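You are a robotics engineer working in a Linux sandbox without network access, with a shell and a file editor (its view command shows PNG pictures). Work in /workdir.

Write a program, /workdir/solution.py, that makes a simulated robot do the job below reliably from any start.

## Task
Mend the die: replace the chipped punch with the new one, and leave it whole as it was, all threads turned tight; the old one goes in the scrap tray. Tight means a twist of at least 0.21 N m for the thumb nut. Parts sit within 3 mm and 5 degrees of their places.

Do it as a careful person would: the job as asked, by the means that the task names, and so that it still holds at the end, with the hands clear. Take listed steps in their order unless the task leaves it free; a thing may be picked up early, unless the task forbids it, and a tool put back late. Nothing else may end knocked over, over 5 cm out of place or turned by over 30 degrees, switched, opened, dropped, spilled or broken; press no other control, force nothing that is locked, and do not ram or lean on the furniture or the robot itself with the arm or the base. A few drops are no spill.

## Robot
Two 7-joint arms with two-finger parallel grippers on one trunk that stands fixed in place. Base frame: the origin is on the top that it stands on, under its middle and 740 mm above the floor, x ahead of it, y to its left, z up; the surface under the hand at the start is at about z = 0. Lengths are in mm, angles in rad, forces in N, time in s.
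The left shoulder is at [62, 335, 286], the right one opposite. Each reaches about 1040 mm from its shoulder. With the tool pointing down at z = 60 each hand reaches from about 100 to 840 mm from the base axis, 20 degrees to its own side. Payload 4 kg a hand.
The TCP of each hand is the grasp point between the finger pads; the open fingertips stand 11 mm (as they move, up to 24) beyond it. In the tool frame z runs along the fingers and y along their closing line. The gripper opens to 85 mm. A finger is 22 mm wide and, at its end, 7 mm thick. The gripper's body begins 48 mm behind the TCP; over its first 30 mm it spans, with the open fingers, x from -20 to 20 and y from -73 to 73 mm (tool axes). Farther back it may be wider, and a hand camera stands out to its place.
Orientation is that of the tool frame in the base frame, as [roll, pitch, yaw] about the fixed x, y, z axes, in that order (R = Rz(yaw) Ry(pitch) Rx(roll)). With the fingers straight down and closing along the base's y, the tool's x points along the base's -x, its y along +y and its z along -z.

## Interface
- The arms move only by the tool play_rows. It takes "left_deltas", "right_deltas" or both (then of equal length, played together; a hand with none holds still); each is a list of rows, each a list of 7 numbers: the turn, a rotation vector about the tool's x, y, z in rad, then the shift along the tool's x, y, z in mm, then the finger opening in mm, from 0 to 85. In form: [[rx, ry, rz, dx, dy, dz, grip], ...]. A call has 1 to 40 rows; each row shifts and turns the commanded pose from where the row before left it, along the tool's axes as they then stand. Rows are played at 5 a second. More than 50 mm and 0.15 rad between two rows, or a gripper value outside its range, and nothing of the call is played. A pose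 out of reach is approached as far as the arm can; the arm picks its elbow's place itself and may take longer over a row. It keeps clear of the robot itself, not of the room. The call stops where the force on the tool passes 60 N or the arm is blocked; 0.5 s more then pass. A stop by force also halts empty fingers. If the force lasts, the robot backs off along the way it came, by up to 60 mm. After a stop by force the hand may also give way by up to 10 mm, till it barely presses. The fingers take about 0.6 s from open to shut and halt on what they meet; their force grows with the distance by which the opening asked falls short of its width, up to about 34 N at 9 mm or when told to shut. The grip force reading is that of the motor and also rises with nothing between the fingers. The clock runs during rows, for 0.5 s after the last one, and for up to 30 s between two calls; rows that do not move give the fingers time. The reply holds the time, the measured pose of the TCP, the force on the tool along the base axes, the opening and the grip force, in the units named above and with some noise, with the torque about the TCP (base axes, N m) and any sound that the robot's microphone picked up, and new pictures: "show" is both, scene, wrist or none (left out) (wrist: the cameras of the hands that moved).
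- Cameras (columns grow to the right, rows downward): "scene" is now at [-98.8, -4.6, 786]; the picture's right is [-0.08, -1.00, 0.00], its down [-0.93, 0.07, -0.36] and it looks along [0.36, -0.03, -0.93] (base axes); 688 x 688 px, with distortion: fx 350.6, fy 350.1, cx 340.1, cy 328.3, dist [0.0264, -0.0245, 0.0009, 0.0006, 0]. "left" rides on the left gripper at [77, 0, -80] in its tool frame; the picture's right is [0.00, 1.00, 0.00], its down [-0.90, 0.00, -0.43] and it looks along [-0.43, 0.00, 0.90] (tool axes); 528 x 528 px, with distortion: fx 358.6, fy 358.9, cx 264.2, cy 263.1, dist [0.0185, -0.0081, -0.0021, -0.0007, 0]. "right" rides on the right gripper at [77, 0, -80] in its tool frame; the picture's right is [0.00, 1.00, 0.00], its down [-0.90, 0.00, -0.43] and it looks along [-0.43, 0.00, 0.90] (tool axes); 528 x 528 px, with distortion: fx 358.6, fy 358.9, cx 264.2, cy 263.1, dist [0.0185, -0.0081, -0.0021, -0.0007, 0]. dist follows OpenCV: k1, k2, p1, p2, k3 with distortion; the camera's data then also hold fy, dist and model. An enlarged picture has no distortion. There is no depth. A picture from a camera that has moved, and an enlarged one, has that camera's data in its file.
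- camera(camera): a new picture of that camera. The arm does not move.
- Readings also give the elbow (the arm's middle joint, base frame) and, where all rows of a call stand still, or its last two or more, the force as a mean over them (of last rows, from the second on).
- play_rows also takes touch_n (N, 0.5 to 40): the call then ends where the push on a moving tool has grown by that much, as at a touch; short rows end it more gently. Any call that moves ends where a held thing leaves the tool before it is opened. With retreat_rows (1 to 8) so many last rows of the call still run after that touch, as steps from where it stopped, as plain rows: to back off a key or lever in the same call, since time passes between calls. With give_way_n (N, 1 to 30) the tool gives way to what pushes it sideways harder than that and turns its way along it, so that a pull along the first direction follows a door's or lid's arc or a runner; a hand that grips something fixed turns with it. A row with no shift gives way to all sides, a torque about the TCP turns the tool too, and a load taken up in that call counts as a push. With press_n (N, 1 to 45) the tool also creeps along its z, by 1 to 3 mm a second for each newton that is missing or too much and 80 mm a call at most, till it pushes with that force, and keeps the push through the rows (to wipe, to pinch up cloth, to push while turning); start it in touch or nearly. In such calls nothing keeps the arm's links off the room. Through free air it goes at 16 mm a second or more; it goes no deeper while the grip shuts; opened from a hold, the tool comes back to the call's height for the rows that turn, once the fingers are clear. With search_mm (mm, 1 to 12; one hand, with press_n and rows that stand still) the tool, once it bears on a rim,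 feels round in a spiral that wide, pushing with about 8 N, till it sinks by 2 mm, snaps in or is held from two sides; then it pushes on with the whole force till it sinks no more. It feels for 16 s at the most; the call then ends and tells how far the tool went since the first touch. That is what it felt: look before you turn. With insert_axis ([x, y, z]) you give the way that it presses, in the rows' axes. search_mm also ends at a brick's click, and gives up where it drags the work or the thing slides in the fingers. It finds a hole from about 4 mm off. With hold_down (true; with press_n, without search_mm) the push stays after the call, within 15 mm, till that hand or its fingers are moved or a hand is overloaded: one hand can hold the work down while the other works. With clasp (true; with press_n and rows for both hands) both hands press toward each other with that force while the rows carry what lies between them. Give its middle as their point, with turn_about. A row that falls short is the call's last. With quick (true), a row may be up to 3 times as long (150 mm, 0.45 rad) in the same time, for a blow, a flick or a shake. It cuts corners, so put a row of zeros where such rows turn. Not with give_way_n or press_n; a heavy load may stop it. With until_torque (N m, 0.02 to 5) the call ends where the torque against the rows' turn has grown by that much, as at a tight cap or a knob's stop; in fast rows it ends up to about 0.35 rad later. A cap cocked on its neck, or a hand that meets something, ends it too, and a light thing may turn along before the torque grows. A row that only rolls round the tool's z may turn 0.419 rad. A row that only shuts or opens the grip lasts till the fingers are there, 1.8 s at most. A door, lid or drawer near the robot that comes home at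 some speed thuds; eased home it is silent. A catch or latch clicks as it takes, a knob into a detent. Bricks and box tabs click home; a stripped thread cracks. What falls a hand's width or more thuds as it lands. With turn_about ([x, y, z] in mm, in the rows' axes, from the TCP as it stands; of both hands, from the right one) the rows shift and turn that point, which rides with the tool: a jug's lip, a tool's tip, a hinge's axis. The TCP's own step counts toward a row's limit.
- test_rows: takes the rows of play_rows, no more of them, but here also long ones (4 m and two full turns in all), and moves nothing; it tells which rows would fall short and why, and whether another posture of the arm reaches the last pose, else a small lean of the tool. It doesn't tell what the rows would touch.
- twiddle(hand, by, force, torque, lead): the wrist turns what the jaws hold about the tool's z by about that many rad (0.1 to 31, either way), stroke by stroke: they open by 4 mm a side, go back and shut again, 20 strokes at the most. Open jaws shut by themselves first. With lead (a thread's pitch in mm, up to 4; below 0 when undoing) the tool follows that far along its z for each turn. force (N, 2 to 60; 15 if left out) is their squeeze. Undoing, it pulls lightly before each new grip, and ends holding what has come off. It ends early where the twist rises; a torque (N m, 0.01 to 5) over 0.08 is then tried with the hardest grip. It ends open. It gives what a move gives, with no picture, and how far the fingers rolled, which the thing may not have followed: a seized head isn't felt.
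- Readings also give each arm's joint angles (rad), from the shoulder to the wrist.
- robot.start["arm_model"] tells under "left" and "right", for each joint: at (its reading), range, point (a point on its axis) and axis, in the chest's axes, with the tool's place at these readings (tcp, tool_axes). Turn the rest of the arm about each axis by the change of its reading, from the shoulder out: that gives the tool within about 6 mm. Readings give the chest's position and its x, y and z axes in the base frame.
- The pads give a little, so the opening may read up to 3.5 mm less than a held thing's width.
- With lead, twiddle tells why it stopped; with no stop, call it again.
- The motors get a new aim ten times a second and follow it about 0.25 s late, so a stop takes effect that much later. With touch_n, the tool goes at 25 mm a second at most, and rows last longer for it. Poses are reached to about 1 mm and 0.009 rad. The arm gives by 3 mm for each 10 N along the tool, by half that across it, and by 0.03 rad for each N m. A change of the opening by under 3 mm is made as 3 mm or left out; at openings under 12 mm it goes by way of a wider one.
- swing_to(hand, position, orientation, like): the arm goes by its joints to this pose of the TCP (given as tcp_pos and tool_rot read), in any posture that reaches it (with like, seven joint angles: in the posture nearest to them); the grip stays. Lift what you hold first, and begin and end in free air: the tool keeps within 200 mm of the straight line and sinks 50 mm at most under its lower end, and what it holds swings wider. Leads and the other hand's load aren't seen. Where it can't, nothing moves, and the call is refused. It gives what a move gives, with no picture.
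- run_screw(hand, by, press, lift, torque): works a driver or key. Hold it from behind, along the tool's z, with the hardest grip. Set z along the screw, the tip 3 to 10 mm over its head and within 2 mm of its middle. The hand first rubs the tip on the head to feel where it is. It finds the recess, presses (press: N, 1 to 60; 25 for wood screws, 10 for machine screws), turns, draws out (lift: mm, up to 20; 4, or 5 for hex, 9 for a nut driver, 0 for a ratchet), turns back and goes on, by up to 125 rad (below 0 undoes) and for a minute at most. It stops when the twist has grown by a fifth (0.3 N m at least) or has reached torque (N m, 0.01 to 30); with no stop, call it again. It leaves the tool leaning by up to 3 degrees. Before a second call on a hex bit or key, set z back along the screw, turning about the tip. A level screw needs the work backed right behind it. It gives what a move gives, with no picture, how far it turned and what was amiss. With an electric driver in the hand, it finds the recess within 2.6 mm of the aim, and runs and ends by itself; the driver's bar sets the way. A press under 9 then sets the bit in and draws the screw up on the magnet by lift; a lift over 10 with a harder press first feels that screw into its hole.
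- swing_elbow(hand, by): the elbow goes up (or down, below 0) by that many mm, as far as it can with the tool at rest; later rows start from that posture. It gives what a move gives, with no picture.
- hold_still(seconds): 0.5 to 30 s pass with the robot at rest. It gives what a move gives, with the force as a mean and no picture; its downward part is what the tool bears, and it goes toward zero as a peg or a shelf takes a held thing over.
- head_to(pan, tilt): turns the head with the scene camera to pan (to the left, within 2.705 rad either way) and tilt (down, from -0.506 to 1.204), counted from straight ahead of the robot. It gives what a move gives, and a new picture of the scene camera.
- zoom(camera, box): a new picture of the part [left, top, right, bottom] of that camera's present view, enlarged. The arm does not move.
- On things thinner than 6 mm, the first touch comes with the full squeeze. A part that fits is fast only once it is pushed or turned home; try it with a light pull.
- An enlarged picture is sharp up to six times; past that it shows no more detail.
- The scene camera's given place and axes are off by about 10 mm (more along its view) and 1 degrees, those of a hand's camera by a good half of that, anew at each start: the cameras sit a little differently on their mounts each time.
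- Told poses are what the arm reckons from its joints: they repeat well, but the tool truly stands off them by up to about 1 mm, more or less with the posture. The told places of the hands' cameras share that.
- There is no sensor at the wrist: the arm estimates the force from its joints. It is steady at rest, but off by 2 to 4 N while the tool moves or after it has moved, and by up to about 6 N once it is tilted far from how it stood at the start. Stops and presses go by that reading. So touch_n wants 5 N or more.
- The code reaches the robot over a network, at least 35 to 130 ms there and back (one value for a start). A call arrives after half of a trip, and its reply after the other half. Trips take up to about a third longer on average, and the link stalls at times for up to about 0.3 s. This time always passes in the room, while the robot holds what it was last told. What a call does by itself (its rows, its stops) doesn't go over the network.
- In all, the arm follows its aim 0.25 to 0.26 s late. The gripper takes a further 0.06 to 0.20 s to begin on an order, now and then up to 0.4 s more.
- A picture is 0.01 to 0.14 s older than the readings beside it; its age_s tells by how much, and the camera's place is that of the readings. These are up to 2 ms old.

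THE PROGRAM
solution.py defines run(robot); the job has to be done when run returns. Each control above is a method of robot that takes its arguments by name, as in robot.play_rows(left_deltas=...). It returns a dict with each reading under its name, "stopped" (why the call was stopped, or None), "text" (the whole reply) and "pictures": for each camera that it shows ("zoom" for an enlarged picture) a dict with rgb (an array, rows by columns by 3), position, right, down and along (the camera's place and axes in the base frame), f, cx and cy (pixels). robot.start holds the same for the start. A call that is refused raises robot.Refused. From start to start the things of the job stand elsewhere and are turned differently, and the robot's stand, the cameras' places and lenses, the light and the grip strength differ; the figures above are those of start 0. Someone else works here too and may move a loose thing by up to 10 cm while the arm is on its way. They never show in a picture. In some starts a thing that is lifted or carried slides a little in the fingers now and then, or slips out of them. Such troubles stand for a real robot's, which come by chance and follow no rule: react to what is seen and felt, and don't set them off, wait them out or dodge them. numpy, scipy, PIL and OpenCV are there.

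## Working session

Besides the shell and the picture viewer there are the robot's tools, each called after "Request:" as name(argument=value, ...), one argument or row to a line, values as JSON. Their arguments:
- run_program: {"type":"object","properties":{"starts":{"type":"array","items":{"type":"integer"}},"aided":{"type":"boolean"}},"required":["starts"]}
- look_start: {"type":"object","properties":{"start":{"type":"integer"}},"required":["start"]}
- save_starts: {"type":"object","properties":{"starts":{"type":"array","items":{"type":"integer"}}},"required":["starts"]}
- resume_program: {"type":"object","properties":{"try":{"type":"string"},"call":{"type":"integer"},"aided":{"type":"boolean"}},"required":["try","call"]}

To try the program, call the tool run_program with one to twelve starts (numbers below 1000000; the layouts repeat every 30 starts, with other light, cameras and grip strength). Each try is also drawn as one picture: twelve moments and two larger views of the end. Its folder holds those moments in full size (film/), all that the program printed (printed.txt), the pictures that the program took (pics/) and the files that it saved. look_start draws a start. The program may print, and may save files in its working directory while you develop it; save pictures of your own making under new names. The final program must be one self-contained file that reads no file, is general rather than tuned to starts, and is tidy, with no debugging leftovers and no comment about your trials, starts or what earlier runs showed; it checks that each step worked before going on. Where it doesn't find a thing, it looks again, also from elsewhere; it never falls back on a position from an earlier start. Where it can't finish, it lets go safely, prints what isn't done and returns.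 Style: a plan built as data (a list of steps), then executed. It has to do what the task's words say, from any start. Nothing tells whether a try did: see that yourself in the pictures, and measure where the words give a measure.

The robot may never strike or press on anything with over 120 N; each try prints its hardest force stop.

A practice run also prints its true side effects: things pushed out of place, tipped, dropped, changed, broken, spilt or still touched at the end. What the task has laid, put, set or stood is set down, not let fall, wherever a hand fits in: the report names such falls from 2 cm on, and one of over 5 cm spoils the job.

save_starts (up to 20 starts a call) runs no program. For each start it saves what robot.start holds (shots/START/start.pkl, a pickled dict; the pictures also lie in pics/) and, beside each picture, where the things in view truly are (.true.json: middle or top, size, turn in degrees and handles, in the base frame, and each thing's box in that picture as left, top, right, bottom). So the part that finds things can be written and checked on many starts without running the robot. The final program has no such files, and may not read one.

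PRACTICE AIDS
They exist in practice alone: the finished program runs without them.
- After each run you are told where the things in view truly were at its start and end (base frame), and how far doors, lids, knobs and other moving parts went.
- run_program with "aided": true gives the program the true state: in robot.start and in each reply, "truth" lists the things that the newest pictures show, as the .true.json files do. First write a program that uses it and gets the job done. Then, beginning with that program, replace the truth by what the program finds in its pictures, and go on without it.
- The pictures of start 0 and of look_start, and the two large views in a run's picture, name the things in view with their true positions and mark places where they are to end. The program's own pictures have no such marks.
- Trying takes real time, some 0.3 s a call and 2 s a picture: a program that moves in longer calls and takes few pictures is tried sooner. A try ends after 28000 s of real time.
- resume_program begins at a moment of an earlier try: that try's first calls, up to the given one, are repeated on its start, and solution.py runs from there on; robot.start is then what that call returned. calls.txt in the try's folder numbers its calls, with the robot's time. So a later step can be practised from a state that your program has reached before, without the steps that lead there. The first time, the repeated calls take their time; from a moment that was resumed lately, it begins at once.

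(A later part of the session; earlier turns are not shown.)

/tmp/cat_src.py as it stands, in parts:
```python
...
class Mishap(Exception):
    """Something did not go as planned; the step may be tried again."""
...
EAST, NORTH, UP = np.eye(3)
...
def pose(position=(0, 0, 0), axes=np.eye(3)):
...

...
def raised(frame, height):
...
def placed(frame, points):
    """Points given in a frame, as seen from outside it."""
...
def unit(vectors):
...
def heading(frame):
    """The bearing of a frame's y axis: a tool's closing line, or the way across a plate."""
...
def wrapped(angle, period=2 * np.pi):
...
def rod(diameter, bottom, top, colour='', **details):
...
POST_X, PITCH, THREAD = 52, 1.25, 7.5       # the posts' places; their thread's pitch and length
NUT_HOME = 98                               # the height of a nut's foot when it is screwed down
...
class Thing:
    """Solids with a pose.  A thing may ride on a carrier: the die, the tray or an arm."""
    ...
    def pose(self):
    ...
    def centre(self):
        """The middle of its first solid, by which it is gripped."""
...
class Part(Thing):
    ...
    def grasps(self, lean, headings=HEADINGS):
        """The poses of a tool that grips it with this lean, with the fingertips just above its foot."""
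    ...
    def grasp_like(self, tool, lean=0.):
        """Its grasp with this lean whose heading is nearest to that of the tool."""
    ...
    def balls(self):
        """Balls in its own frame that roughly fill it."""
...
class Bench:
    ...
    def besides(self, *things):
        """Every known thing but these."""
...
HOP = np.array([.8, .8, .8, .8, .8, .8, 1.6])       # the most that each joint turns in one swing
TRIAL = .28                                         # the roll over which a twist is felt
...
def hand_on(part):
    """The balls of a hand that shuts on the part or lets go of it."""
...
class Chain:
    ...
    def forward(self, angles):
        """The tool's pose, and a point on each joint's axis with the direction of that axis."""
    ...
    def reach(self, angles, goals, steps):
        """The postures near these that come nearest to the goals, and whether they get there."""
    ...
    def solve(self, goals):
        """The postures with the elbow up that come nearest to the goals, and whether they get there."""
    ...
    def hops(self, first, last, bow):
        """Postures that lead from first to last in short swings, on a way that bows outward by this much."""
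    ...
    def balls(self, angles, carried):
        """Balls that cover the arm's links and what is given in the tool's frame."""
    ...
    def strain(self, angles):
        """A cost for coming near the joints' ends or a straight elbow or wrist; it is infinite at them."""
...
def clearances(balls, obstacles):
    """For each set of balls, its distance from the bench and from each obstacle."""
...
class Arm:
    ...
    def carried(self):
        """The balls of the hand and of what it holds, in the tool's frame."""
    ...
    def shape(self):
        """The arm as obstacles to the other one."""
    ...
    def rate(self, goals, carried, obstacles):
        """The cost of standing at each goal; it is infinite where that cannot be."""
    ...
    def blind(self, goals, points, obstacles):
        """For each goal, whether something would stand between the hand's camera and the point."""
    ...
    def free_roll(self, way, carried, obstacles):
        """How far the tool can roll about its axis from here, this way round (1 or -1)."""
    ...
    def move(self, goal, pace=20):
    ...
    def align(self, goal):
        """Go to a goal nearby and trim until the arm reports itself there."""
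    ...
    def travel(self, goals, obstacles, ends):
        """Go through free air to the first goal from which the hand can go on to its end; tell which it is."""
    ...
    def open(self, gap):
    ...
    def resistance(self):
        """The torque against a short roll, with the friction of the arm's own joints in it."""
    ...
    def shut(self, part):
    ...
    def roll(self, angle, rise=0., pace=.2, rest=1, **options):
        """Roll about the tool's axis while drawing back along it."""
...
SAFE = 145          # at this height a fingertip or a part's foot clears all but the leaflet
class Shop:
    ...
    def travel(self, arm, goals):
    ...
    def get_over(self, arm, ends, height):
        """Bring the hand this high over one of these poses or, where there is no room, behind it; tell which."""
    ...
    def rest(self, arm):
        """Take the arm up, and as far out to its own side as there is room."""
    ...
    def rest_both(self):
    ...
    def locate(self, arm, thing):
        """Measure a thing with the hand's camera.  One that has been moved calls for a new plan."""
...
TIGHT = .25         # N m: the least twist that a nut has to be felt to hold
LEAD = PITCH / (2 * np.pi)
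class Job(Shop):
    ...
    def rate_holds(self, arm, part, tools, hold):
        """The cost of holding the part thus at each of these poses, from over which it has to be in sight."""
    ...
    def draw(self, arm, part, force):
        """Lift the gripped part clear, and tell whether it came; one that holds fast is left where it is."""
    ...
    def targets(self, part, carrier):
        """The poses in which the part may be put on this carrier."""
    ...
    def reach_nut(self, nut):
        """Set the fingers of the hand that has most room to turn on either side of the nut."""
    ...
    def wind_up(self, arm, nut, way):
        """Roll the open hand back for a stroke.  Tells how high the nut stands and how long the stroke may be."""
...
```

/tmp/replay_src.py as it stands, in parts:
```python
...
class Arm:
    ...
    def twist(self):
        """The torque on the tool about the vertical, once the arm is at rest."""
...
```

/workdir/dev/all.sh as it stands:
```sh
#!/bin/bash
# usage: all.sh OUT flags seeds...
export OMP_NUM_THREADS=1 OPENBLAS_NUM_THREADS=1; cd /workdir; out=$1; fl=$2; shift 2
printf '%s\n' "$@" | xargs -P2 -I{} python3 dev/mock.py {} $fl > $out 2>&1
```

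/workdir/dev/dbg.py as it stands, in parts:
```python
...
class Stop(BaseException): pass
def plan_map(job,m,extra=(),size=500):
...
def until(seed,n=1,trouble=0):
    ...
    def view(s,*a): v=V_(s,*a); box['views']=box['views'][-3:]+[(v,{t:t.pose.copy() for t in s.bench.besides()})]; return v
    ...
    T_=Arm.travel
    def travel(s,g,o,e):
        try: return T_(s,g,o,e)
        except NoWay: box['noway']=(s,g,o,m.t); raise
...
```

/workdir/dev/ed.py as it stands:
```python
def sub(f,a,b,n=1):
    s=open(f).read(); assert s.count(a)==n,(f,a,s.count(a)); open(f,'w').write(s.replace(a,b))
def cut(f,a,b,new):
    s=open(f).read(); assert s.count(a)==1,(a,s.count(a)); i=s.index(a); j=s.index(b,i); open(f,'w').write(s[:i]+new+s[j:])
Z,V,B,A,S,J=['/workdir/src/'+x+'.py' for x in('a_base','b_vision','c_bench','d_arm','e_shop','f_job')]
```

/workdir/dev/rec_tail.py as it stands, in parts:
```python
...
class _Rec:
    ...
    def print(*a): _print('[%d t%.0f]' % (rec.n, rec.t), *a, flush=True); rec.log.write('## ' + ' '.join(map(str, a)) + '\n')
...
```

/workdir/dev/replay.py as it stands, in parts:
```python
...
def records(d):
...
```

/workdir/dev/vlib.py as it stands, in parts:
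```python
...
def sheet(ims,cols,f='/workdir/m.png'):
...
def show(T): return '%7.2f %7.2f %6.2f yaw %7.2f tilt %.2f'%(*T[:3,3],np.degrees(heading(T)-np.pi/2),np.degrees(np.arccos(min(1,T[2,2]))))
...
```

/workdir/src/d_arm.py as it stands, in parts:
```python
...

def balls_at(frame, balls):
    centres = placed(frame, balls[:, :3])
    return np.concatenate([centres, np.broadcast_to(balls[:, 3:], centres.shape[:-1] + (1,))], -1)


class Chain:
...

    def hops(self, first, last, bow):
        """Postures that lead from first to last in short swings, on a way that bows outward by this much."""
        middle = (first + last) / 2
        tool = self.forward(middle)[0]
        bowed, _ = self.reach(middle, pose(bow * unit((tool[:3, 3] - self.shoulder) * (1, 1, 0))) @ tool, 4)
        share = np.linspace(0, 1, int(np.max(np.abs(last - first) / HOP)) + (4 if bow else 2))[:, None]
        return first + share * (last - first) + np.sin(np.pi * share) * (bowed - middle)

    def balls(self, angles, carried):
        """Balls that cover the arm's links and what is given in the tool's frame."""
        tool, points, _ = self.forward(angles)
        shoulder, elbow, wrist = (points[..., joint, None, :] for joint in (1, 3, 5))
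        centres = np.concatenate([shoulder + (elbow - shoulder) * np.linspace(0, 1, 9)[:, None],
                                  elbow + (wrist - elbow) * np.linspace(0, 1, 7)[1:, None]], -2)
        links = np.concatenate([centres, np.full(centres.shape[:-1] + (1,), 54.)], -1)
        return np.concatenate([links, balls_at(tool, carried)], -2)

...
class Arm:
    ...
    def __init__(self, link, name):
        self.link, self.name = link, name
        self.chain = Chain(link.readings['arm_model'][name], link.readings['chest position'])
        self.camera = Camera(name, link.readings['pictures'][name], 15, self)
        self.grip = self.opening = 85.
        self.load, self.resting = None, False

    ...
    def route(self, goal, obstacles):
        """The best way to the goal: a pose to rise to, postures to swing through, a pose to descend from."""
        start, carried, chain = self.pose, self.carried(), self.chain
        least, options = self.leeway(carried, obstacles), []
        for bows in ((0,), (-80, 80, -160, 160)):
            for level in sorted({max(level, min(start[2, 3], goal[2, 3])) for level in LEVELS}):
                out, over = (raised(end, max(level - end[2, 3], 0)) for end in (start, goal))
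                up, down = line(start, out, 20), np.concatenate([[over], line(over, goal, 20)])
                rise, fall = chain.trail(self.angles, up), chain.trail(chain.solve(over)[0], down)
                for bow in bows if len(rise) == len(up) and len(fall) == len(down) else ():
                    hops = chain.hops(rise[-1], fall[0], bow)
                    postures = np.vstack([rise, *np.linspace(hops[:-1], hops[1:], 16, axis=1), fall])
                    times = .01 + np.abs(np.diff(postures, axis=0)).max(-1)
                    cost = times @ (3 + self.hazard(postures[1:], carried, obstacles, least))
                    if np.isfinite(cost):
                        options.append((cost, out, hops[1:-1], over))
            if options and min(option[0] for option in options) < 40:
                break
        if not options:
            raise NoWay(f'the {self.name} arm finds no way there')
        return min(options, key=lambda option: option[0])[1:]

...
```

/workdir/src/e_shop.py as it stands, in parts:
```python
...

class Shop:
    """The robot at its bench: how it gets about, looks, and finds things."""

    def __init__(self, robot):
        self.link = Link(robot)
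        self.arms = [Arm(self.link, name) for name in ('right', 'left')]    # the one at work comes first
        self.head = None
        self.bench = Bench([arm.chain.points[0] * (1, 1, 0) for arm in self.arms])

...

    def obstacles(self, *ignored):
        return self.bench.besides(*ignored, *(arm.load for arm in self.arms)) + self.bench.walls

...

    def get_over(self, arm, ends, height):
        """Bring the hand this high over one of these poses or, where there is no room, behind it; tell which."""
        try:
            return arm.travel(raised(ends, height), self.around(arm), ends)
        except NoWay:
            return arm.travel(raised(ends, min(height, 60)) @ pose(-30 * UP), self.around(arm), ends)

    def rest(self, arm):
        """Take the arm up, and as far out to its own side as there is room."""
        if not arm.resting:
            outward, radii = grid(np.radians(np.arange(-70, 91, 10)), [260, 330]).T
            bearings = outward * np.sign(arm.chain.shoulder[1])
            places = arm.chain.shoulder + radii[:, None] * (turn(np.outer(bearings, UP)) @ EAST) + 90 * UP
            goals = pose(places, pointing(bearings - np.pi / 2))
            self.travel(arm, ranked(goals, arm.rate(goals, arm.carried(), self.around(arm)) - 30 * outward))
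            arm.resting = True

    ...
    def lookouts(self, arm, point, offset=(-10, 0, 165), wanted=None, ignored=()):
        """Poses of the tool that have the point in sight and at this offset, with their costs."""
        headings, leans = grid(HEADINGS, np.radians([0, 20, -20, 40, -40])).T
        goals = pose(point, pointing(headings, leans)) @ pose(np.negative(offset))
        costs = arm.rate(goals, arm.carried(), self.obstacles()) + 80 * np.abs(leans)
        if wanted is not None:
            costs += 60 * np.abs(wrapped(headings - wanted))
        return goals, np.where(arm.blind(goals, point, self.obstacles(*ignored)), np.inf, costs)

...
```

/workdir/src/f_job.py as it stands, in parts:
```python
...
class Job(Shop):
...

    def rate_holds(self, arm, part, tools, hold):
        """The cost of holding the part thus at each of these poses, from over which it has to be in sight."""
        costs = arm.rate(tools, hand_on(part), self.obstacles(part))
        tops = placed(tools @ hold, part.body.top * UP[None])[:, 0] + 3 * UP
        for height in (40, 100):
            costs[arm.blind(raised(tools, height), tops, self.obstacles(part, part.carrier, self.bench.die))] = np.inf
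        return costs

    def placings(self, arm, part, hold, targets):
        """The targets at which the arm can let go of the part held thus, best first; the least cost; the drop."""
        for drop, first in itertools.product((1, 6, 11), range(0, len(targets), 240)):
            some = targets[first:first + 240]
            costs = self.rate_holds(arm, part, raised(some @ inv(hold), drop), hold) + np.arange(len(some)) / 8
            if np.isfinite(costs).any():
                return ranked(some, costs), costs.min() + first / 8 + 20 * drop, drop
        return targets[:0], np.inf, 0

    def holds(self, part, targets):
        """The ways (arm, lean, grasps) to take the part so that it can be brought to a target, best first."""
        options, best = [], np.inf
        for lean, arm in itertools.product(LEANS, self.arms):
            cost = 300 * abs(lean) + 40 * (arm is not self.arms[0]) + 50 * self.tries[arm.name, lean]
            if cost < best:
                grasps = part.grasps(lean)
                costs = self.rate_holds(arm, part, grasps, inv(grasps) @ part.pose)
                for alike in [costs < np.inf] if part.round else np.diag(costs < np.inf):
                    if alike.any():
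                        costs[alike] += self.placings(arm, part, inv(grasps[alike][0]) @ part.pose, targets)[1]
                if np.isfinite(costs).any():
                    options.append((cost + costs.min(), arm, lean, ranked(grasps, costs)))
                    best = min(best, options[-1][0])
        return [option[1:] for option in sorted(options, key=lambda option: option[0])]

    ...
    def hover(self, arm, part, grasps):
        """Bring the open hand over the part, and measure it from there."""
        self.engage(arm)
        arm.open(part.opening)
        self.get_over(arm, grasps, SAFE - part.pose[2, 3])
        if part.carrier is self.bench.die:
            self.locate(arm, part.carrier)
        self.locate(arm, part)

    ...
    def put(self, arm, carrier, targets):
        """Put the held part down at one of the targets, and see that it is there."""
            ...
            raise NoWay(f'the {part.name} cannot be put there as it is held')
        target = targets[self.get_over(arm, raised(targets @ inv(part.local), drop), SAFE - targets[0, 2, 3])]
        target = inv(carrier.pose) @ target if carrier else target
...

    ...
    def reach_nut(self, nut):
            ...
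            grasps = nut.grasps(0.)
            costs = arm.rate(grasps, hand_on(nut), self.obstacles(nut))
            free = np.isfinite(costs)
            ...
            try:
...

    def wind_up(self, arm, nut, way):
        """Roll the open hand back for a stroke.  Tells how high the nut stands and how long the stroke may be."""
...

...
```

```bash
cd /workdir; export OMP_NUM_THREADS=1 OPENBLAS_NUM_THREADS=1
cat > /tmp/h.py <<'E'
exec(open('/workdir/dev/replay.py').read())
for d in('runs/012_start0','runs/012_start1','runs/012_start4'):
    R=records(d); L={int(l.split()[0]):l for l in open(d+'/log.txt') if l[0].isdigit()}
    for n,(nm,k,r) in enumerate(R):
        if n and 'play<roll<wind_up' in L[n] and n<720:
            key=[x for x in k if x.endswith('deltas')][0]; h=key[:-7]; print(d[-1],n,h,'%.1f'%sum(x[2] for x in k[key]),np.array(r[h+'_joint angles']))
E
python3 /tmp/h.py
```

```text
0 70 right 3.6 [ 1.99  0.46  1.    2.19 -0.56  0.78 -2.92]
0 81 right 6.5 [ 2.06  0.49  1.09  2.19 -0.61  0.81 -2.87]
0 91 right 6.5 [ 2.06  0.5   1.11  2.18 -0.62  0.82 -2.85]
0 101 right 6.5 [ 2.08  0.51  1.14  2.18 -0.64  0.84 -2.83]
0 114 right 6.5 [ 2.08  0.49  1.13  2.18 -0.61  0.83 -2.85]
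0 129 right 6.5 [ 2.1   0.5   1.16  2.18 -0.63  0.85 -2.83]
0 172 right 3.5 [ 1.77  0.65  0.99  1.91 -0.67  0.96 -2.92]
0 183 right 6.5 [ 1.78  0.66  1.02  1.9  -0.69  0.98 -2.91]
0 195 right 6.5 [ 1.81  0.68  1.05  1.89 -0.7   1.   -2.9 ]
0 207 right 6.5 [ 1.81  0.67  1.05  1.9  -0.7   0.99 -2.9 ]
0 219 right 6.5 [ 1.81  0.67  1.06  1.89 -0.69  1.   -2.9 ]
0 231 right 6.5 [ 1.81  0.66  1.05  1.89 -0.68  1.   -2.91]
0 703 left -3.5 [ 1.99  0.51  0.96  2.06 -0.55  0.85 -2.9 ]
0 717 left -6.2 [ 2.07  0.59  1.14  2.06 -0.68  0.93 -2.94]
1 64 left 3.5 [ 0.76  0.84 -0.92  1.55  0.72  1.1   2.96]
1 74 left 6.5 [ 0.77  0.85 -0.92  1.54  0.72  1.12  2.96]
1 86 left 6.5 [ 0.76  0.85 -0.93  1.55  0.73  1.13  2.96]
1 99 left 6.5 [ 0.76  0.84 -0.93  1.54  0.72  1.12  2.97]
1 109 left 6.5 [ 0.76  0.85 -0.93  1.54  0.72  1.13  2.98]
1 124 left 6.5 [ 0.76  0.84 -0.94  1.54  0.73  1.13  2.97]
1 165 left 0.9 [ 1.22  0.86 -0.22  1.14  0.18  1.15  0.77]
1 177 left 4.3 [ 1.21  0.87 -0.23  1.13  0.19  1.17  0.77]
1 187 left 4.3 [ 1.22  0.86 -0.23  1.15  0.19  1.15  0.76]
1 197 left 4.2 [ 1.22  0.86 -0.23  1.13  0.18  1.16  0.77]
1 207 left 4.2 [ 1.22  0.86 -0.22  1.14  0.18  1.16  0.77]
1 219 left 4.3 [ 1.22  0.86 -0.22  1.13  0.18  1.16  0.77]
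1 229 left 4.2 [ 1.22  0.86 -0.22  1.13  0.18  1.17  0.78]
1 242 left 4.2 [ 1.23  0.85 -0.21  1.13  0.17  1.16  0.78]
1 257 left 4.3 [ 1.22  0.85 -0.21  1.14  0.18  1.16  0.77]
1 546 right -3.4 [ 0.05  0.25 -0.94  2.4   0.34  0.63  2.93]
4 73 right 3.7 [ 1.87  0.75  1.02  1.74 -0.73  1.07 -2.99]
4 84 right 6.5 [ 1.87  0.76  1.04  1.74 -0.74  1.08 -2.97]
4 94 right 6.5 [ 1.88  0.77  1.06  1.75 -0.75  1.09 -2.96]
4 106 right 6.5 [ 1.87  0.76  1.04  1.75 -0.74  1.08 -2.96]
4 116 right 6.5 [ 1.88  0.76  1.05  1.74 -0.73  1.1  -2.98]
4 130 right 6.5 [ 1.89  0.76  1.07  1.74 -0.74  1.1  -2.96]
4 172 right 3.4 [ 1.58  0.86  0.85  1.39 -0.66  1.18 -3.01]
4 182 right 6.5 [ 1.58  0.86  0.85  1.39 -0.66  1.19 -3.01]
4 192 right 6.5 [ 1.57  0.85  0.83  1.38 -0.65  1.18 -3.02]
4 202 right 6.5 [ 1.57  0.86  0.84  1.38 -0.65  1.19 -3.02]
4 212 right 6.5 [ 1.58  0.85  0.84  1.38 -0.65  1.2  -3.02]
4 225 right 6.4 [ 1.56  0.84  0.81  1.37 -0.61  1.19 -2.95]
```

```bash
cd /workdir; export OMP_NUM_THREADS=1 OPENBLAS_NUM_THREADS=1
python3 - <<'E'
exec(open('/workdir/dev/ed.py').read())
cut(A,"    def hops(self, first, last, bow):","    def balls(self, angles",'''    def hops(self, first, last, radius):
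        """Postures that lead from first to last in short swings: directly, or round the shoulder at this radius."""
        corners = np.array([first, last])
        if radius:
            tools = self.forward(corners)[0]
            outward = (tools[:, :3, 3] - self.shoulder) * (1, 1, 0)
            corners = np.array([first, *self.reach(corners, pose(radius * unit(outward) - outward) @ tools, 6)[0], last])
        legs = [np.linspace(a, b, int(np.max(np.abs(b - a) / HOP)) + 2)[1:] for a, b in zip(corners, corners[1:])]
        return np.vstack([first, *legs])

''')
sub(A,"for bows in ((0,), (-80, 80, -160, 160)):","for radii in ((None,), (230, 330, 450)):")
sub(A,"for bow in bows if","for radius in radii if")
sub(A,"chain.hops(rise[-1], fall[0], bow)","chain.hops(rise[-1], fall[0], radius)")
sub(A,"        self.grip = self.opening = 85.\n","        self.upper_arm = Thing('upper arm', (rod(126, 345, 700),), pose(self.chain.shoulder * (1, 1, 0)))    # at rest\n        self.grip = self.opening = 85.\n")
sub(A,'''def balls_at(''','''def hand_rising(part):
    """The balls of an upright hand on the part, and of the room that it needs to leave upward."""
    return np.vstack([hand_on(part), hand_on(part) - (0, 0, 50, 0)])


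def balls_at(''')
cut(S,"    def obstacles(self, *ignored):","    def travel",'''    def other(self, arm):
        return self.arms[self.arms[0] is arm]

    def obstacles(self, arm, *ignored):
        """What is in the arm's way even when the other one rests."""
        loads = [each.load for each in self.arms]
        return self.bench.besides(*ignored, *loads) + self.bench.walls + [self.other(arm).upper_arm]

    def around(self, arm, *ignored):
        """What is in the arm's way just now."""
        return self.obstacles(arm, *ignored) + self.other(arm).shape()

''')
cut(S,"    def get_over(","    def rest(",'''    def get_over(self, arm, ends, level):
        """Bring the hand over one of these poses, at which a part's foot is at this level; tell which."""
        above, behind = hovers(ends, level)
        try:
            return arm.travel(above, self.around(arm), ends)
        except NoWay:
            return arm.travel(behind, self.around(arm), ends)

''')
sub(S,'''class Shop:''','''def hovers(ends, level):
    """The poses over these from which a hand comes down: safely high or, for want of room, a little behind."""
    return raised(ends, SAFE - level), raised(ends, min(SAFE - level, 60)) @ pose(-30 * UP)


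class Shop:''')
sub(S,"arm.carried(), self.obstacles()) + 80","arm.carried(), self.obstacles(arm)) + 80")
sub(S,"self.obstacles(*ignored)), np.inf","self.obstacles(arm, *ignored)), np.inf")
cut(J,"    def rate_holds(","    def placings",'''    def rate_holds(self, arm, part, tools, places):
        """The cost of each pose of the tool with the part in its place: there, over it, and for seeing it."""
        hand, obstacles = hand_on(part), self.obstacles(arm, part)
        screens = [thing for thing in obstacles if thing is not self.bench.die]
        tops = placed(places, (part.body.top + 3) * UP[None])[:, 0]
        costs = np.where(arm.blind(raised(tools, 40), tops, screens), np.inf, arm.rate(tools, hand, obstacles))
        able = np.isfinite(costs)
        if able.any():
            above, behind = (np.where(arm.blind(over, tops[able], screens), np.inf, arm.rate(over, hand, obstacles))
                             for over in hovers(tools[able], places[0, 2, 3]))
            costs[able] += np.minimum(above, behind + 40)
        return costs

''')
sub(J,"raised(some @ inv(hold), drop), hold)","raised(some @ inv(hold), drop), some)")
sub(J,"grasps, inv(grasps) @ part.pose)","grasps, np.broadcast_to(part.pose, grasps.shape))")
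sub(J,"self.get_over(arm, grasps, SAFE - part.pose[2, 3])","self.get_over(arm, grasps, part.pose[2, 3])")
sub(J,"drop), SAFE - targets[0, 2, 3])]","drop), targets[0, 2, 3])]")
sub(J,"arm.rate(grasps, hand_on(nut), self.obstacles(nut))","arm.rate(grasps, hand_rising(nut), self.obstacles(arm, nut))")
cut(J,"    def wind_up(","    # Steps",'''    def strokes(self, nut, way):
        """Set the open hand at the nut for stroke after stroke.  Yields the arm, the nut's height and the stroke."""
        arm = self.reach_nut(nut)
        back, forth = (arm.free_roll(each, hand_rising(nut), self.around(arm, nut)) for each in (-way, way))
        back, stroke = min(back, 6), min(back + forth, 6)
        if stroke < 2.4 * TRIAL:
            raise Mishap(f'there is no room to turn the {nut.name}')
        start = heading(arm.pose) + way * back
        for _ in range(int(2 * THREAD / LEAD / stroke)):
            if arm.roll(-way * back):
                raise Mishap(f'the {arm.name} hand met something')
            self.locate(arm, nut)
            arm.align(nut.grasp_like(arm.pose))
            yield arm, nut.local[2, 3] - NUT_HOME, stroke
            back = wrapped(way * (start - heading(arm.pose)) - 3) + 3

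    def unscrew(self, nut):
        """Turn the nut up its stud until a light pull takes it off."""
        for arm, height, stroke in self.strokes(nut, -1):
            rise = min(stroke * LEAD, max(THREAD - height, 0))
            arm.shut(nut)
            arm.roll(-stroke, rise)
            nut.pose = raised(nut.pose, rise)
            if height + rise > THREAD - 1 and self.draw(arm, nut, 8):
                return
            arm.open(nut.opening)
        raise Mishap(f'the {nut.name} does not come off')

    def screw_down(self, nut):
        """Turn the nut down its stud until it sits on the plate and holds a twist."""
        for arm, height, stroke in self.strokes(nut, 1):
            sink = min(stroke * LEAD, max(height, 0))
            nearly_home = height - sink < 1.5
            arm.shut(nut)
            arm.roll(stroke - 2 * TRIAL * nearly_home, -sink, pace=.1 if nearly_home else .2, until_torque=.35)
            nut.pose = raised(nut.pose, -sink)
            held = arm.resistance() if nearly_home else 0
            arm.open(nut.opening)
            if nearly_home and held - arm.resistance() > TIGHT:
                self.locate(arm, nut)
                if nut.local[2, 3] - NUT_HOME < 2:
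                    arm.move(raised(arm.pose, 45), pace=10)
                    return
        raise Mishap(f'the {nut.name} does not come tight')

''')
E
dev/all.sh /tmp/a.txt -t0 20 11 19 2 14 25 26 23; cut -c1-480 /tmp/a.txt
```

```text
11 ok [] t 1158 real 61 {'zoom': 137, 'swing': 105, 'test': 56, 'play': 362} [] []
20 ok [] t 1202 real 65 {'zoom': 147, 'swing': 87, 'test': 54, 'play': 431} [] []
2 BAD ['new punch', 'old'] t 490 real 33 {'zoom': 56, 'swing': 122, 'test': 41, 'play': 86} [] ['there is no room to turn the first nut', 'there is no room to turn the first nut', 'there is no room to turn the first nut', 'there is no room to turn the first nut', 'there is no room to turn the first nut']
19 ok [] t 1494 real 65 {'zoom': 186, 'swing': 70, 'test': 47, 'play': 754} [(750, 'touch die')] []
25 ok [] t 1393 real 70 {'zoom': 189, 'swing': 107, 'test': 57, 'play': 591} [] ['the scrap tray is not where it was']
26 BAD ['new punch', 'old'] t 284 real 39 {'zoom': 56, 'swing': 71, 'test': 59, 'play': 69} [] ['there is no room to turn the first nut', 'there is no room to turn the first nut', 'there is no room to turn the first nut', 'there is no room to turn the first nut', 'there is no room to turn the first nut']
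23 BAD ['new punch', 'old'] t 425 real 38 {'zoom': 56, 'swing': 113, 'test': 49, 'play': 70} [] ['there is no room to turn the first nut', 'there is no room to turn the first nut', 'there is no room to turn the first nut', 'there is no room to turn the first nut', 'there is no room to turn the first nut']
14 BAD ['new punch', 'old'] t 3738 real 241 {'zoom': 362, 'swing': 1246, 'test': 291, 'play': 342} [] ['the new punch is nowhere to be seen', 'the new punch is nowhere to be seen', 'the new punch is nowhere to be seen', 'the new punch is nowhere to be seen', 'the new punch is nowhere to be seen']
```

```bash
cd /workdir; export OMP_NUM_THREADS=1 OPENBLAS_NUM_THREADS=1
cat > /tmp/h.py <<'E'
__name__='y'; exec(open('/workdir/dev/dbg.py').read())
ims=[]
for s in map(int,sys.argv[2:]):
    m,job,fr,box=until(s); ims.append(plan_map(job,m))
    if s==14:
        b=m.b; print(show(b.new_punch.pose))
        job.rest_both(); v=job.view(job.head,b.new_punch.centre,260); ims.append(cv2.resize(draw(v,[b.new_punch],[]),(500,500))); continue
    f=fr['strokes']; print(f['back'],f['forth'],f['arm'].name,f['arm'].angles)
    for nut in job.bench.nuts:
      for arm in job.arms:
        G=nut.grasps(0.); obs=job.obstacles(arm,nut); names=['bench']+[t.name for t in obs]; q,ok=arm.chain.solve(G)
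        for hand in(hand_on(nut),hand_rising(nut)):
            g=clearances(arm.chain.balls(q,hand),obs)
            print(nut.centre[:2],arm.name[0],' '.join('x' if not o or np.isinf(arm.chain.strain(qq)) else '.' if x.min()>0 else '%s%.0f'%(names[x.argmin()][0],-x.min()) for x,o,qq in zip(g,ok,q)))
sheet(ims,len(ims),sys.argv[1])
E
python3 /tmp/h.py m.png 2 23 26 > /tmp/o1 & python3 /tmp/h.py m2.png 14 > /tmp/o2; wait; cat /tmp/o1 /tmp/o2; python3 -c "
import cv2,numpy as np
cv2.imwrite('m.png',np.hstack([cv2.imread('m.png'),cv2.imread('m2.png')]))"
```

```text
2 t87 unscrew the first nut | there is no room to turn the first nut | perform>take_off>unscrew>strokes []
0.0 0.0 left [ 1.59  0.7  -0.01  1.46  0.01  0.98 -1.09]
[  41.71 -201.56] l x c20 c24 c22 c15 c4 . . . . c8 c14 c27 c28 c15 c9 . . . . c3 c14 c22 c24
[  41.71 -201.56] l x c20 c24 c22 c15 c6 c11 c11 c6 . c15 c34 c47 c48 c35 c16 . c6 c11 c11 c6 c14 c22 c24
[  41.71 -201.56] r x x x x x x x x x x x x x x x x x x x x x x x x
[  41.71 -201.56] r x x x x x x x x x x x x x x x x x x x x x x x x
[  82.02 -106.03] l x . . . . . . . . . . . . . . . . . . . . . . .
[  82.02 -106.03] l x . . . . . . . . . . . . . . . . . . . . . . .
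[  82.02 -106.03] r . . . . . . . . . . . . x . . . . . . . . . . .
[  82.02 -106.03] r . . . . . . . . . . . . x . . . . . . . . . . .
23 t91 unscrew the first nut | there is no room to turn the first nut | perform>take_off>unscrew>strokes []
0.2 0.0 left [ 1.49  0.7  -0.01  1.46  0.01  0.99 -0.72]
[  98.7  -201.03] l x c19 c13 c3 . . . . c1 c16 c19 c24 c17 c14 . . . . . c6 c15 c19 c18 c13
[  98.7  -201.03] l x c19 c13 c3 c4 c6 c3 . c3 c23 c39 c44 c36 c19 . . c4 c6 c3 c6 c15 c19 c18 c13
[  98.7  -201.03] r x x x x x x x x x x x x x x x x x x x x x x x x
[  98.7  -201.03] r x x x x x x x x x x x x x x x x x x x x x x x x
[115.73 -97.83] l . . . . . . . . . . . . . . . . . . . . . . . .
[115.73 -97.83] l . . . . . . . . . . . . . . . . . . . . . . . .
[115.73 -97.83] r . . . . . . . . . . . x . . . . . . . . . . . .
[115.73 -97.83] r . . . . . . . . . . . x . . . . . . . . . . . .
26 t73 unscrew the first nut | there is no room to turn the first nut | perform>take_off>unscrew>strokes []
0.2 0.2 left [ 1.42  0.72 -0.05  1.42  0.04  1.   -0.43]
[ 126.34 -208.57] l c15 c11 c2 . . . . . c10 c14 c21 c15 c12 . . . . . . c10 c15 c15 c9 c14
[ 126.34 -208.57] l c15 c11 c2 . c3 c1 . . c16 c33 c41 c35 c20 . . . c3 c1 . c10 c15 c15 c9 c14
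[ 126.34 -208.57] r x x x x x x x x x x x x x x x x x x x x x x x x
[ 126.34 -208.57] r x x x x x x x x x x x x x x x x x x x x x x x x
[ 201.11 -280.78] l . x . . . . c12 c14 c14 c8 . . . . . . . c3 c4 . c2 c4 c1 .
[ 201.11 -280.78] l . x . . . c3 c20 c29 c27 c14 . . . . . . . c3 c4 . c2 c4 c1 .
[ 201.11 -280.78] r x x x x x x x x x x x x x x x x x x x x x x x x
[ 201.11 -280.78] r x x x x x x x x x x x x x x x x x x x x x x x x
14 t474 find the new punch | the new punch is nowhere to be seen | perform>find []
   6.67  148.48   2.50 yaw -200.00 tilt 82.51
```

View /workdir/m.png

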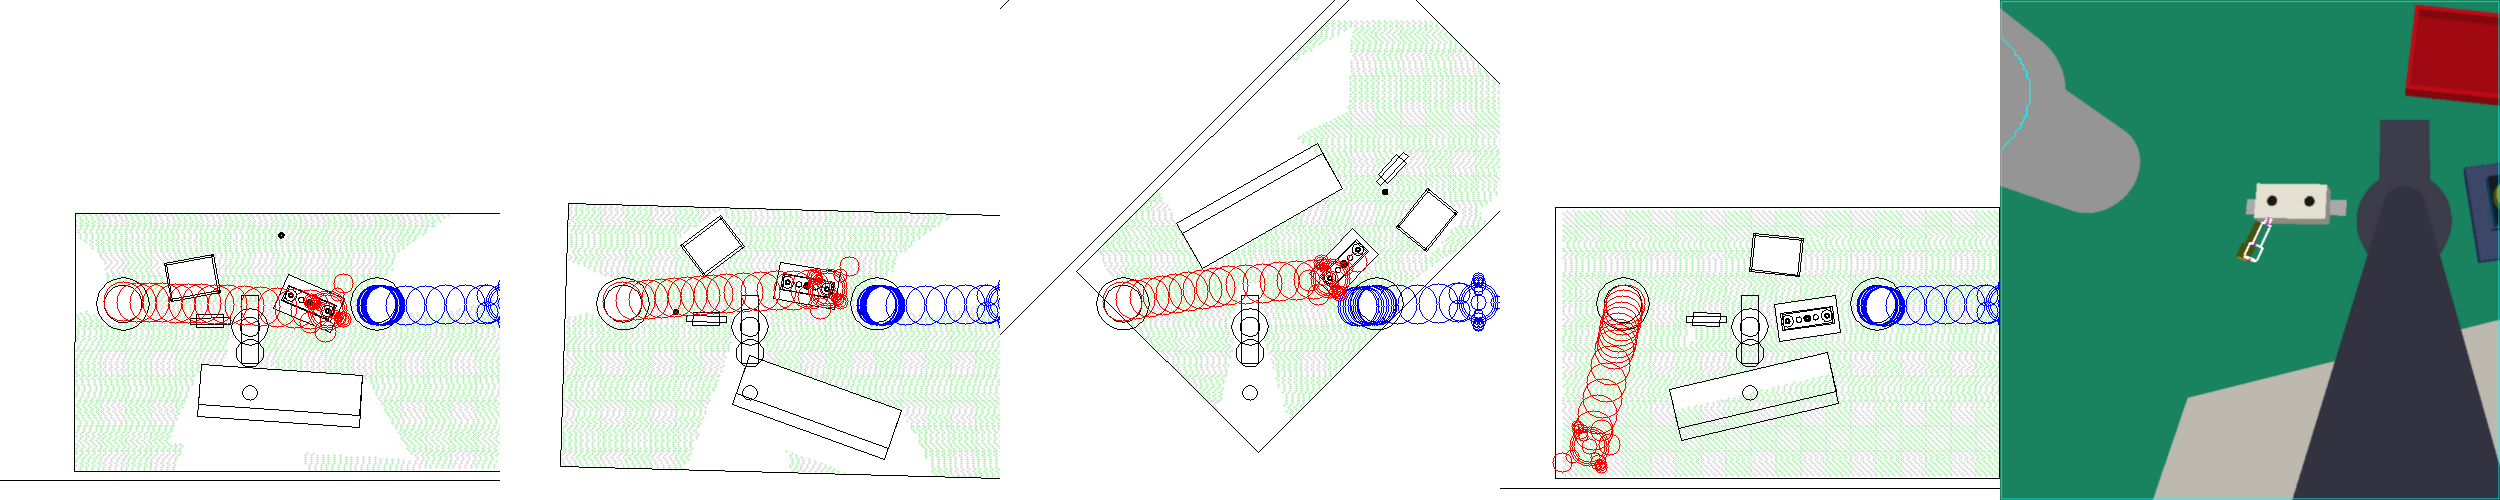

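View /workdir/shots/2/pics/000_scene.png

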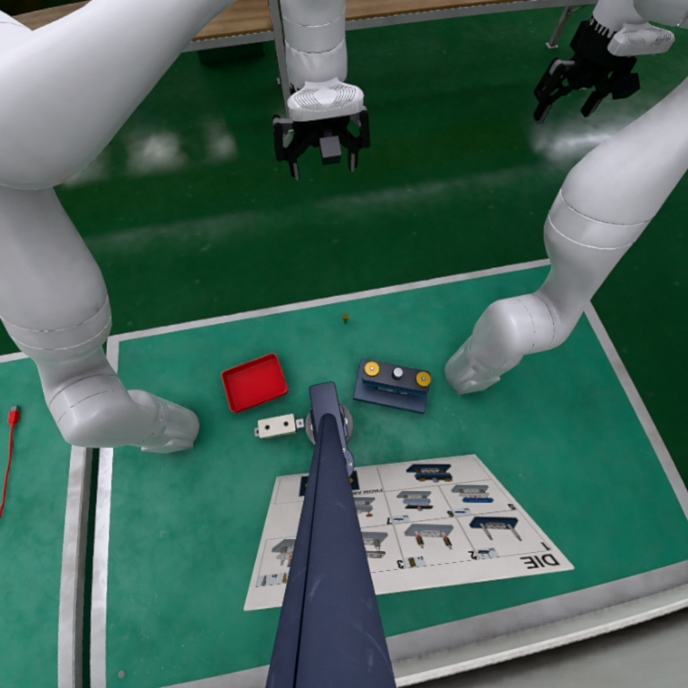

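```bash
cd /workdir; grep -h "fall short" runs/*/log.txt runs/*/printed.txt 2>/dev/null | sed 's/^[0-9]* t[0-9.]* R[0-9]* //' | sed 's/[0-9]\+/N/g' | cut -c1-260 | sort | uniq -c | sort -rn | head -12; for d in runs/007*; do echo $d; head -c 1500 $d/printed.txt; done
```

```text
      3 TEST d [N, N, N] {'stopped': None, 'text': 'left hand would fall short: row N, N, N, N, N, N, N (row N: joint N at its end (N is at the shoulder); short by N.N mm and N.N rad; no clear posture reaches the last pose from here)', 'left hand would fall short': 'r
      3 TEST c [N, -N, N] {'stopped': None, 'text': 'left hand would fall short: row N, N, N, N, N, N, N (row N: the arm would meet the other arm; short by N.N mm and N.N rad; no clear posture reaches the last pose from here)', 'left hand would fall short': 'row N, N,
      3 TEST a [N, N, N] {'stopped': None, 'text': "left hand would fall short: row N, N, N (row N: the arm would meet the robot's body; short by N.N mm and N.N rad; no clear posture reaches the last pose from here; it does with the tool turned by [-N.N, N.N, N.N] rad
      1 TEST e [N, -N, N] {'stopped': None, 'text': 'left hand would fall short: row N, N, N, N, N, N, N, N, N, N, N, N, N, N (row N: the arm would meet the other arm; short by N.N mm and N.N rad; no clear posture reaches the last pose from here)', 'left hand would fa
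      1 TEST e [N, -N, N] {'stopped': None, 'text': 'left hand would fall short: row N, N, N, N, N, N, N, N, N, N, N (row N: the arm would meet the other arm; short by N.N mm and N.N rad; no clear posture reaches the last pose from here)', 'left hand would fall short'
      1 TEST e [N, -N, N] {'stopped': None, 'text': 'left hand would fall short: row N, N, N, N, N, N, N, N (row N: joint N at its end (N is at the shoulder); short by N.N mm and N.N rad; no clear posture reaches the last pose from here)', 'left hand would fall short'
runs/007_start13
go [300   0 300] |t 2.4 [300.0, 0.6, 300.3] [-3.141, 0.0, -3.142] F [1.2, -0.9, 0.8] T [0.18, 0.23, 0.11] gap 85.2 0.0 q [0.522, 0.3, -0.559, 1.574, 0.162, 1.314, 2.04] None
2.014472723007202
TEST a [0, 0, 300] {'stopped': None, 'text': "left hand would fall short: row 18, 19, 20 (row 18: the arm would meet the robot's body; short by 9.0 mm and 0.0 rad; no clear posture reaches the last pose from here; it does with the tool turned by [-0.524, 0.0, 0.0] rad about the base axes)", 'left hand would fall short': "row 18, 19, 20 (row 18: the arm would meet the robot's body; short by 9.0 mm and 0.0 rad; no clear posture reaches the last pose from here; it does with the tool turned by [-0.524, 0.0, 0.0] rad about the base axes)"} 2.368931770324707
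TEST b [14, -97, 123] {'stopped': None, 'text': 'every row is in reach', 'every row is in reach': ''} 2.472520589828491
TEST c [60, -330, 123] {'stopped': None, 'text': 'left hand would fall short: row 14, 15, 16, 17, 18, 19, 20 (row 14: the arm would meet the other arm; short by 8.0 mm and 0.0 rad; no clear posture reaches the last pose from here)', 'left hand would fall short': 'row 14, 15, 16, 17, 18, 19, 20 (row 14: the arm would meet the other arm; short by 8.0 mm and 0.0 rad; no clear posture reaches the last pose from here)'} 2.802821397781372
TEST d [60, 330, 123] {'stopped': None, 'text': 'left hand would fall short: row 14, 15, 16, 17, 18, 19, 20 (row 14: joint 4 at its end (1 is at the shoulder); short by 8.0 mm and 0.0 rad; no runs/007_start21
go [300   0 300] |t 1.9 [300.0, 0.3, 300.2] [3.14, 0.0, -3.141] F [0.5, 0.7, 0.1] T [0.09, 0.06, -0.09] gap 85.2 0.1 q [0.384, 0.342, -0.768, 1.569, 0.244, 1.33, 1.96] None
1.620243787765503
TEST a [0, 0, 300] {'stopped': None, 'text': "left hand would fall short: row 18, 19, 20 (row 18: the arm would meet the robot's body; short by 9.0 mm and 0.0 rad; no clear posture reaches the last pose from here; it does with the tool turned by [-0.524, 0.0, 0.0] rad about the base axes)", 'left hand would fall short': "row 18, 19, 20 (row 18: the arm would meet the robot's body; short by 9.0 mm and 0.0 rad; no clear posture reaches the last pose from here; it does with the tool turned by [-0.524, 0.0, 0.0] rad about the base axes)"} 1.9334917068481445
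TEST b [14, -97, 123] {'stopped': None, 'text': 'every row is in reach', 'every row is in reach': ''} 2.037043333053589
TEST c [60, -330, 123] {'stopped': None, 'text': 'left hand would fall short: row 14, 15, 16, 17, 18, 19, 20 (row 14: the arm would meet the other arm; short by 6.0 mm and 0.0 rad; no clear posture reaches the last pose from here)', 'left hand would fall short': 'row 14, 15, 16, 17, 18, 19, 20 (row 14: the arm would meet the other arm; short by 6.0 mm and 0.0 rad; no clear posture reaches the last pose from here)'} 2.3548667430877686
TEST d [60, 330, 123] {'stopped': None, 'text': 'left hand would fall short: row 14, 15, 16, 17, 18, 19, 20 (row 14: joint 4 at its end (1 is at the shoulder); short by 10.0 mm and 0.0 rad; nruns/007_start25
go [300   0 300] |t 2.4 [301.0, -0.2, 300.4] [-3.142, 0.0, 3.142] F [-0.2, -1.3, -0.8] T [0.21, -0.04, -0.03] gap 85.2 0.0 q [0.974, 0.253, 0.047, 1.587, -0.012, 1.304, 2.217] None
1.8705360889434814
TEST a [0, 0, 300] {'stopped': None, 'text': "left hand would fall short: row 18, 19, 20 (row 18: the arm would meet the robot's body; short by 9.0 mm and 0.0 rad; no clear posture reaches the last pose from here; it does with the tool turned by [-0.524, 0.0, 0.0] rad about the base axes)", 'left hand would fall short': "row 18, 19, 20 (row 18: the arm would meet the robot's body; short by 9.0 mm and 0.0 rad; no clear posture reaches the last pose from here; it does with the tool turned by [-0.524, 0.0, 0.0] rad about the base axes)"} 2.213757038116455
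TEST b [14, -97, 123] {'stopped': None, 'text': 'every row is in reach', 'every row is in reach': ''} 2.314161777496338
TEST c [60, -330, 123] {'stopped': None, 'text': 'left hand would fall short: row 14, 15, 16, 17, 18, 19, 20 (row 14: the arm would meet the other arm; short by 11.0 mm and 0.0 rad; no clear posture reaches the last pose from here)', 'left hand would fall short': 'row 14, 15, 16, 17, 18, 19, 20 (row 14: the arm would meet the other arm; short by 11.0 mm and 0.0 rad; no clear posture reaches the last pose from here)'} 2.6741039752960205
TEST d [60, 330, 123] {'stopped': None, 'text': 'left hand would fall short: row 14, 15, 16, 17, 18, 19, 20 (row 14: joint 4 at its end (1 is at the shoulder); short by 10.0 mm and 
```

```bash
cd /workdir && wc -l src/* && ls runs dev && cat dev/build.sh dev/all.sh
```

```text
  321 src/a_base.py
  290 src/b_vision.py
  166 src/c_bench.py
  362 src/d_arm.py
  214 src/e_shop.py
  367 src/f_job.py
 1720 total
dev:
all.sh
build.sh
c30.pkl
dbg.py
ed.py
harvest.py
kin.py
layouts.pkl
mock.py
mont.py
rec_tail.py
rect.py
replay.py
t5.py
t6.py
t7.py
vlib.py
xlib.py

runs:
002_start1
004_start0
005_start0
006_start0
007_start13
007_start21
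007_start25
008_start0
008_start30
009_start30
010_start30
011_start0
012_start0
012_start1
012_start4
#!/bin/sh
cd /workdir
if [ "$1" = final ]; then cat src/[a-z]_*.py > solution.py; else cat src/[a-z]_*.py dev/rec_tail.py > solution.py; fi
python3 -m py_compile solution.py && wc -l solution.py
#!/bin/bash
# usage: all.sh OUT flags seeds...
export OMP_NUM_THREADS=1 OPENBLAS_NUM_THREADS=1; cd /workdir; out=$1; fl=$2; shift 2
printf '%s\n' "$@" | xargs -P2 -I{} python3 dev/mock.py {} $fl > $out 2>&1
```

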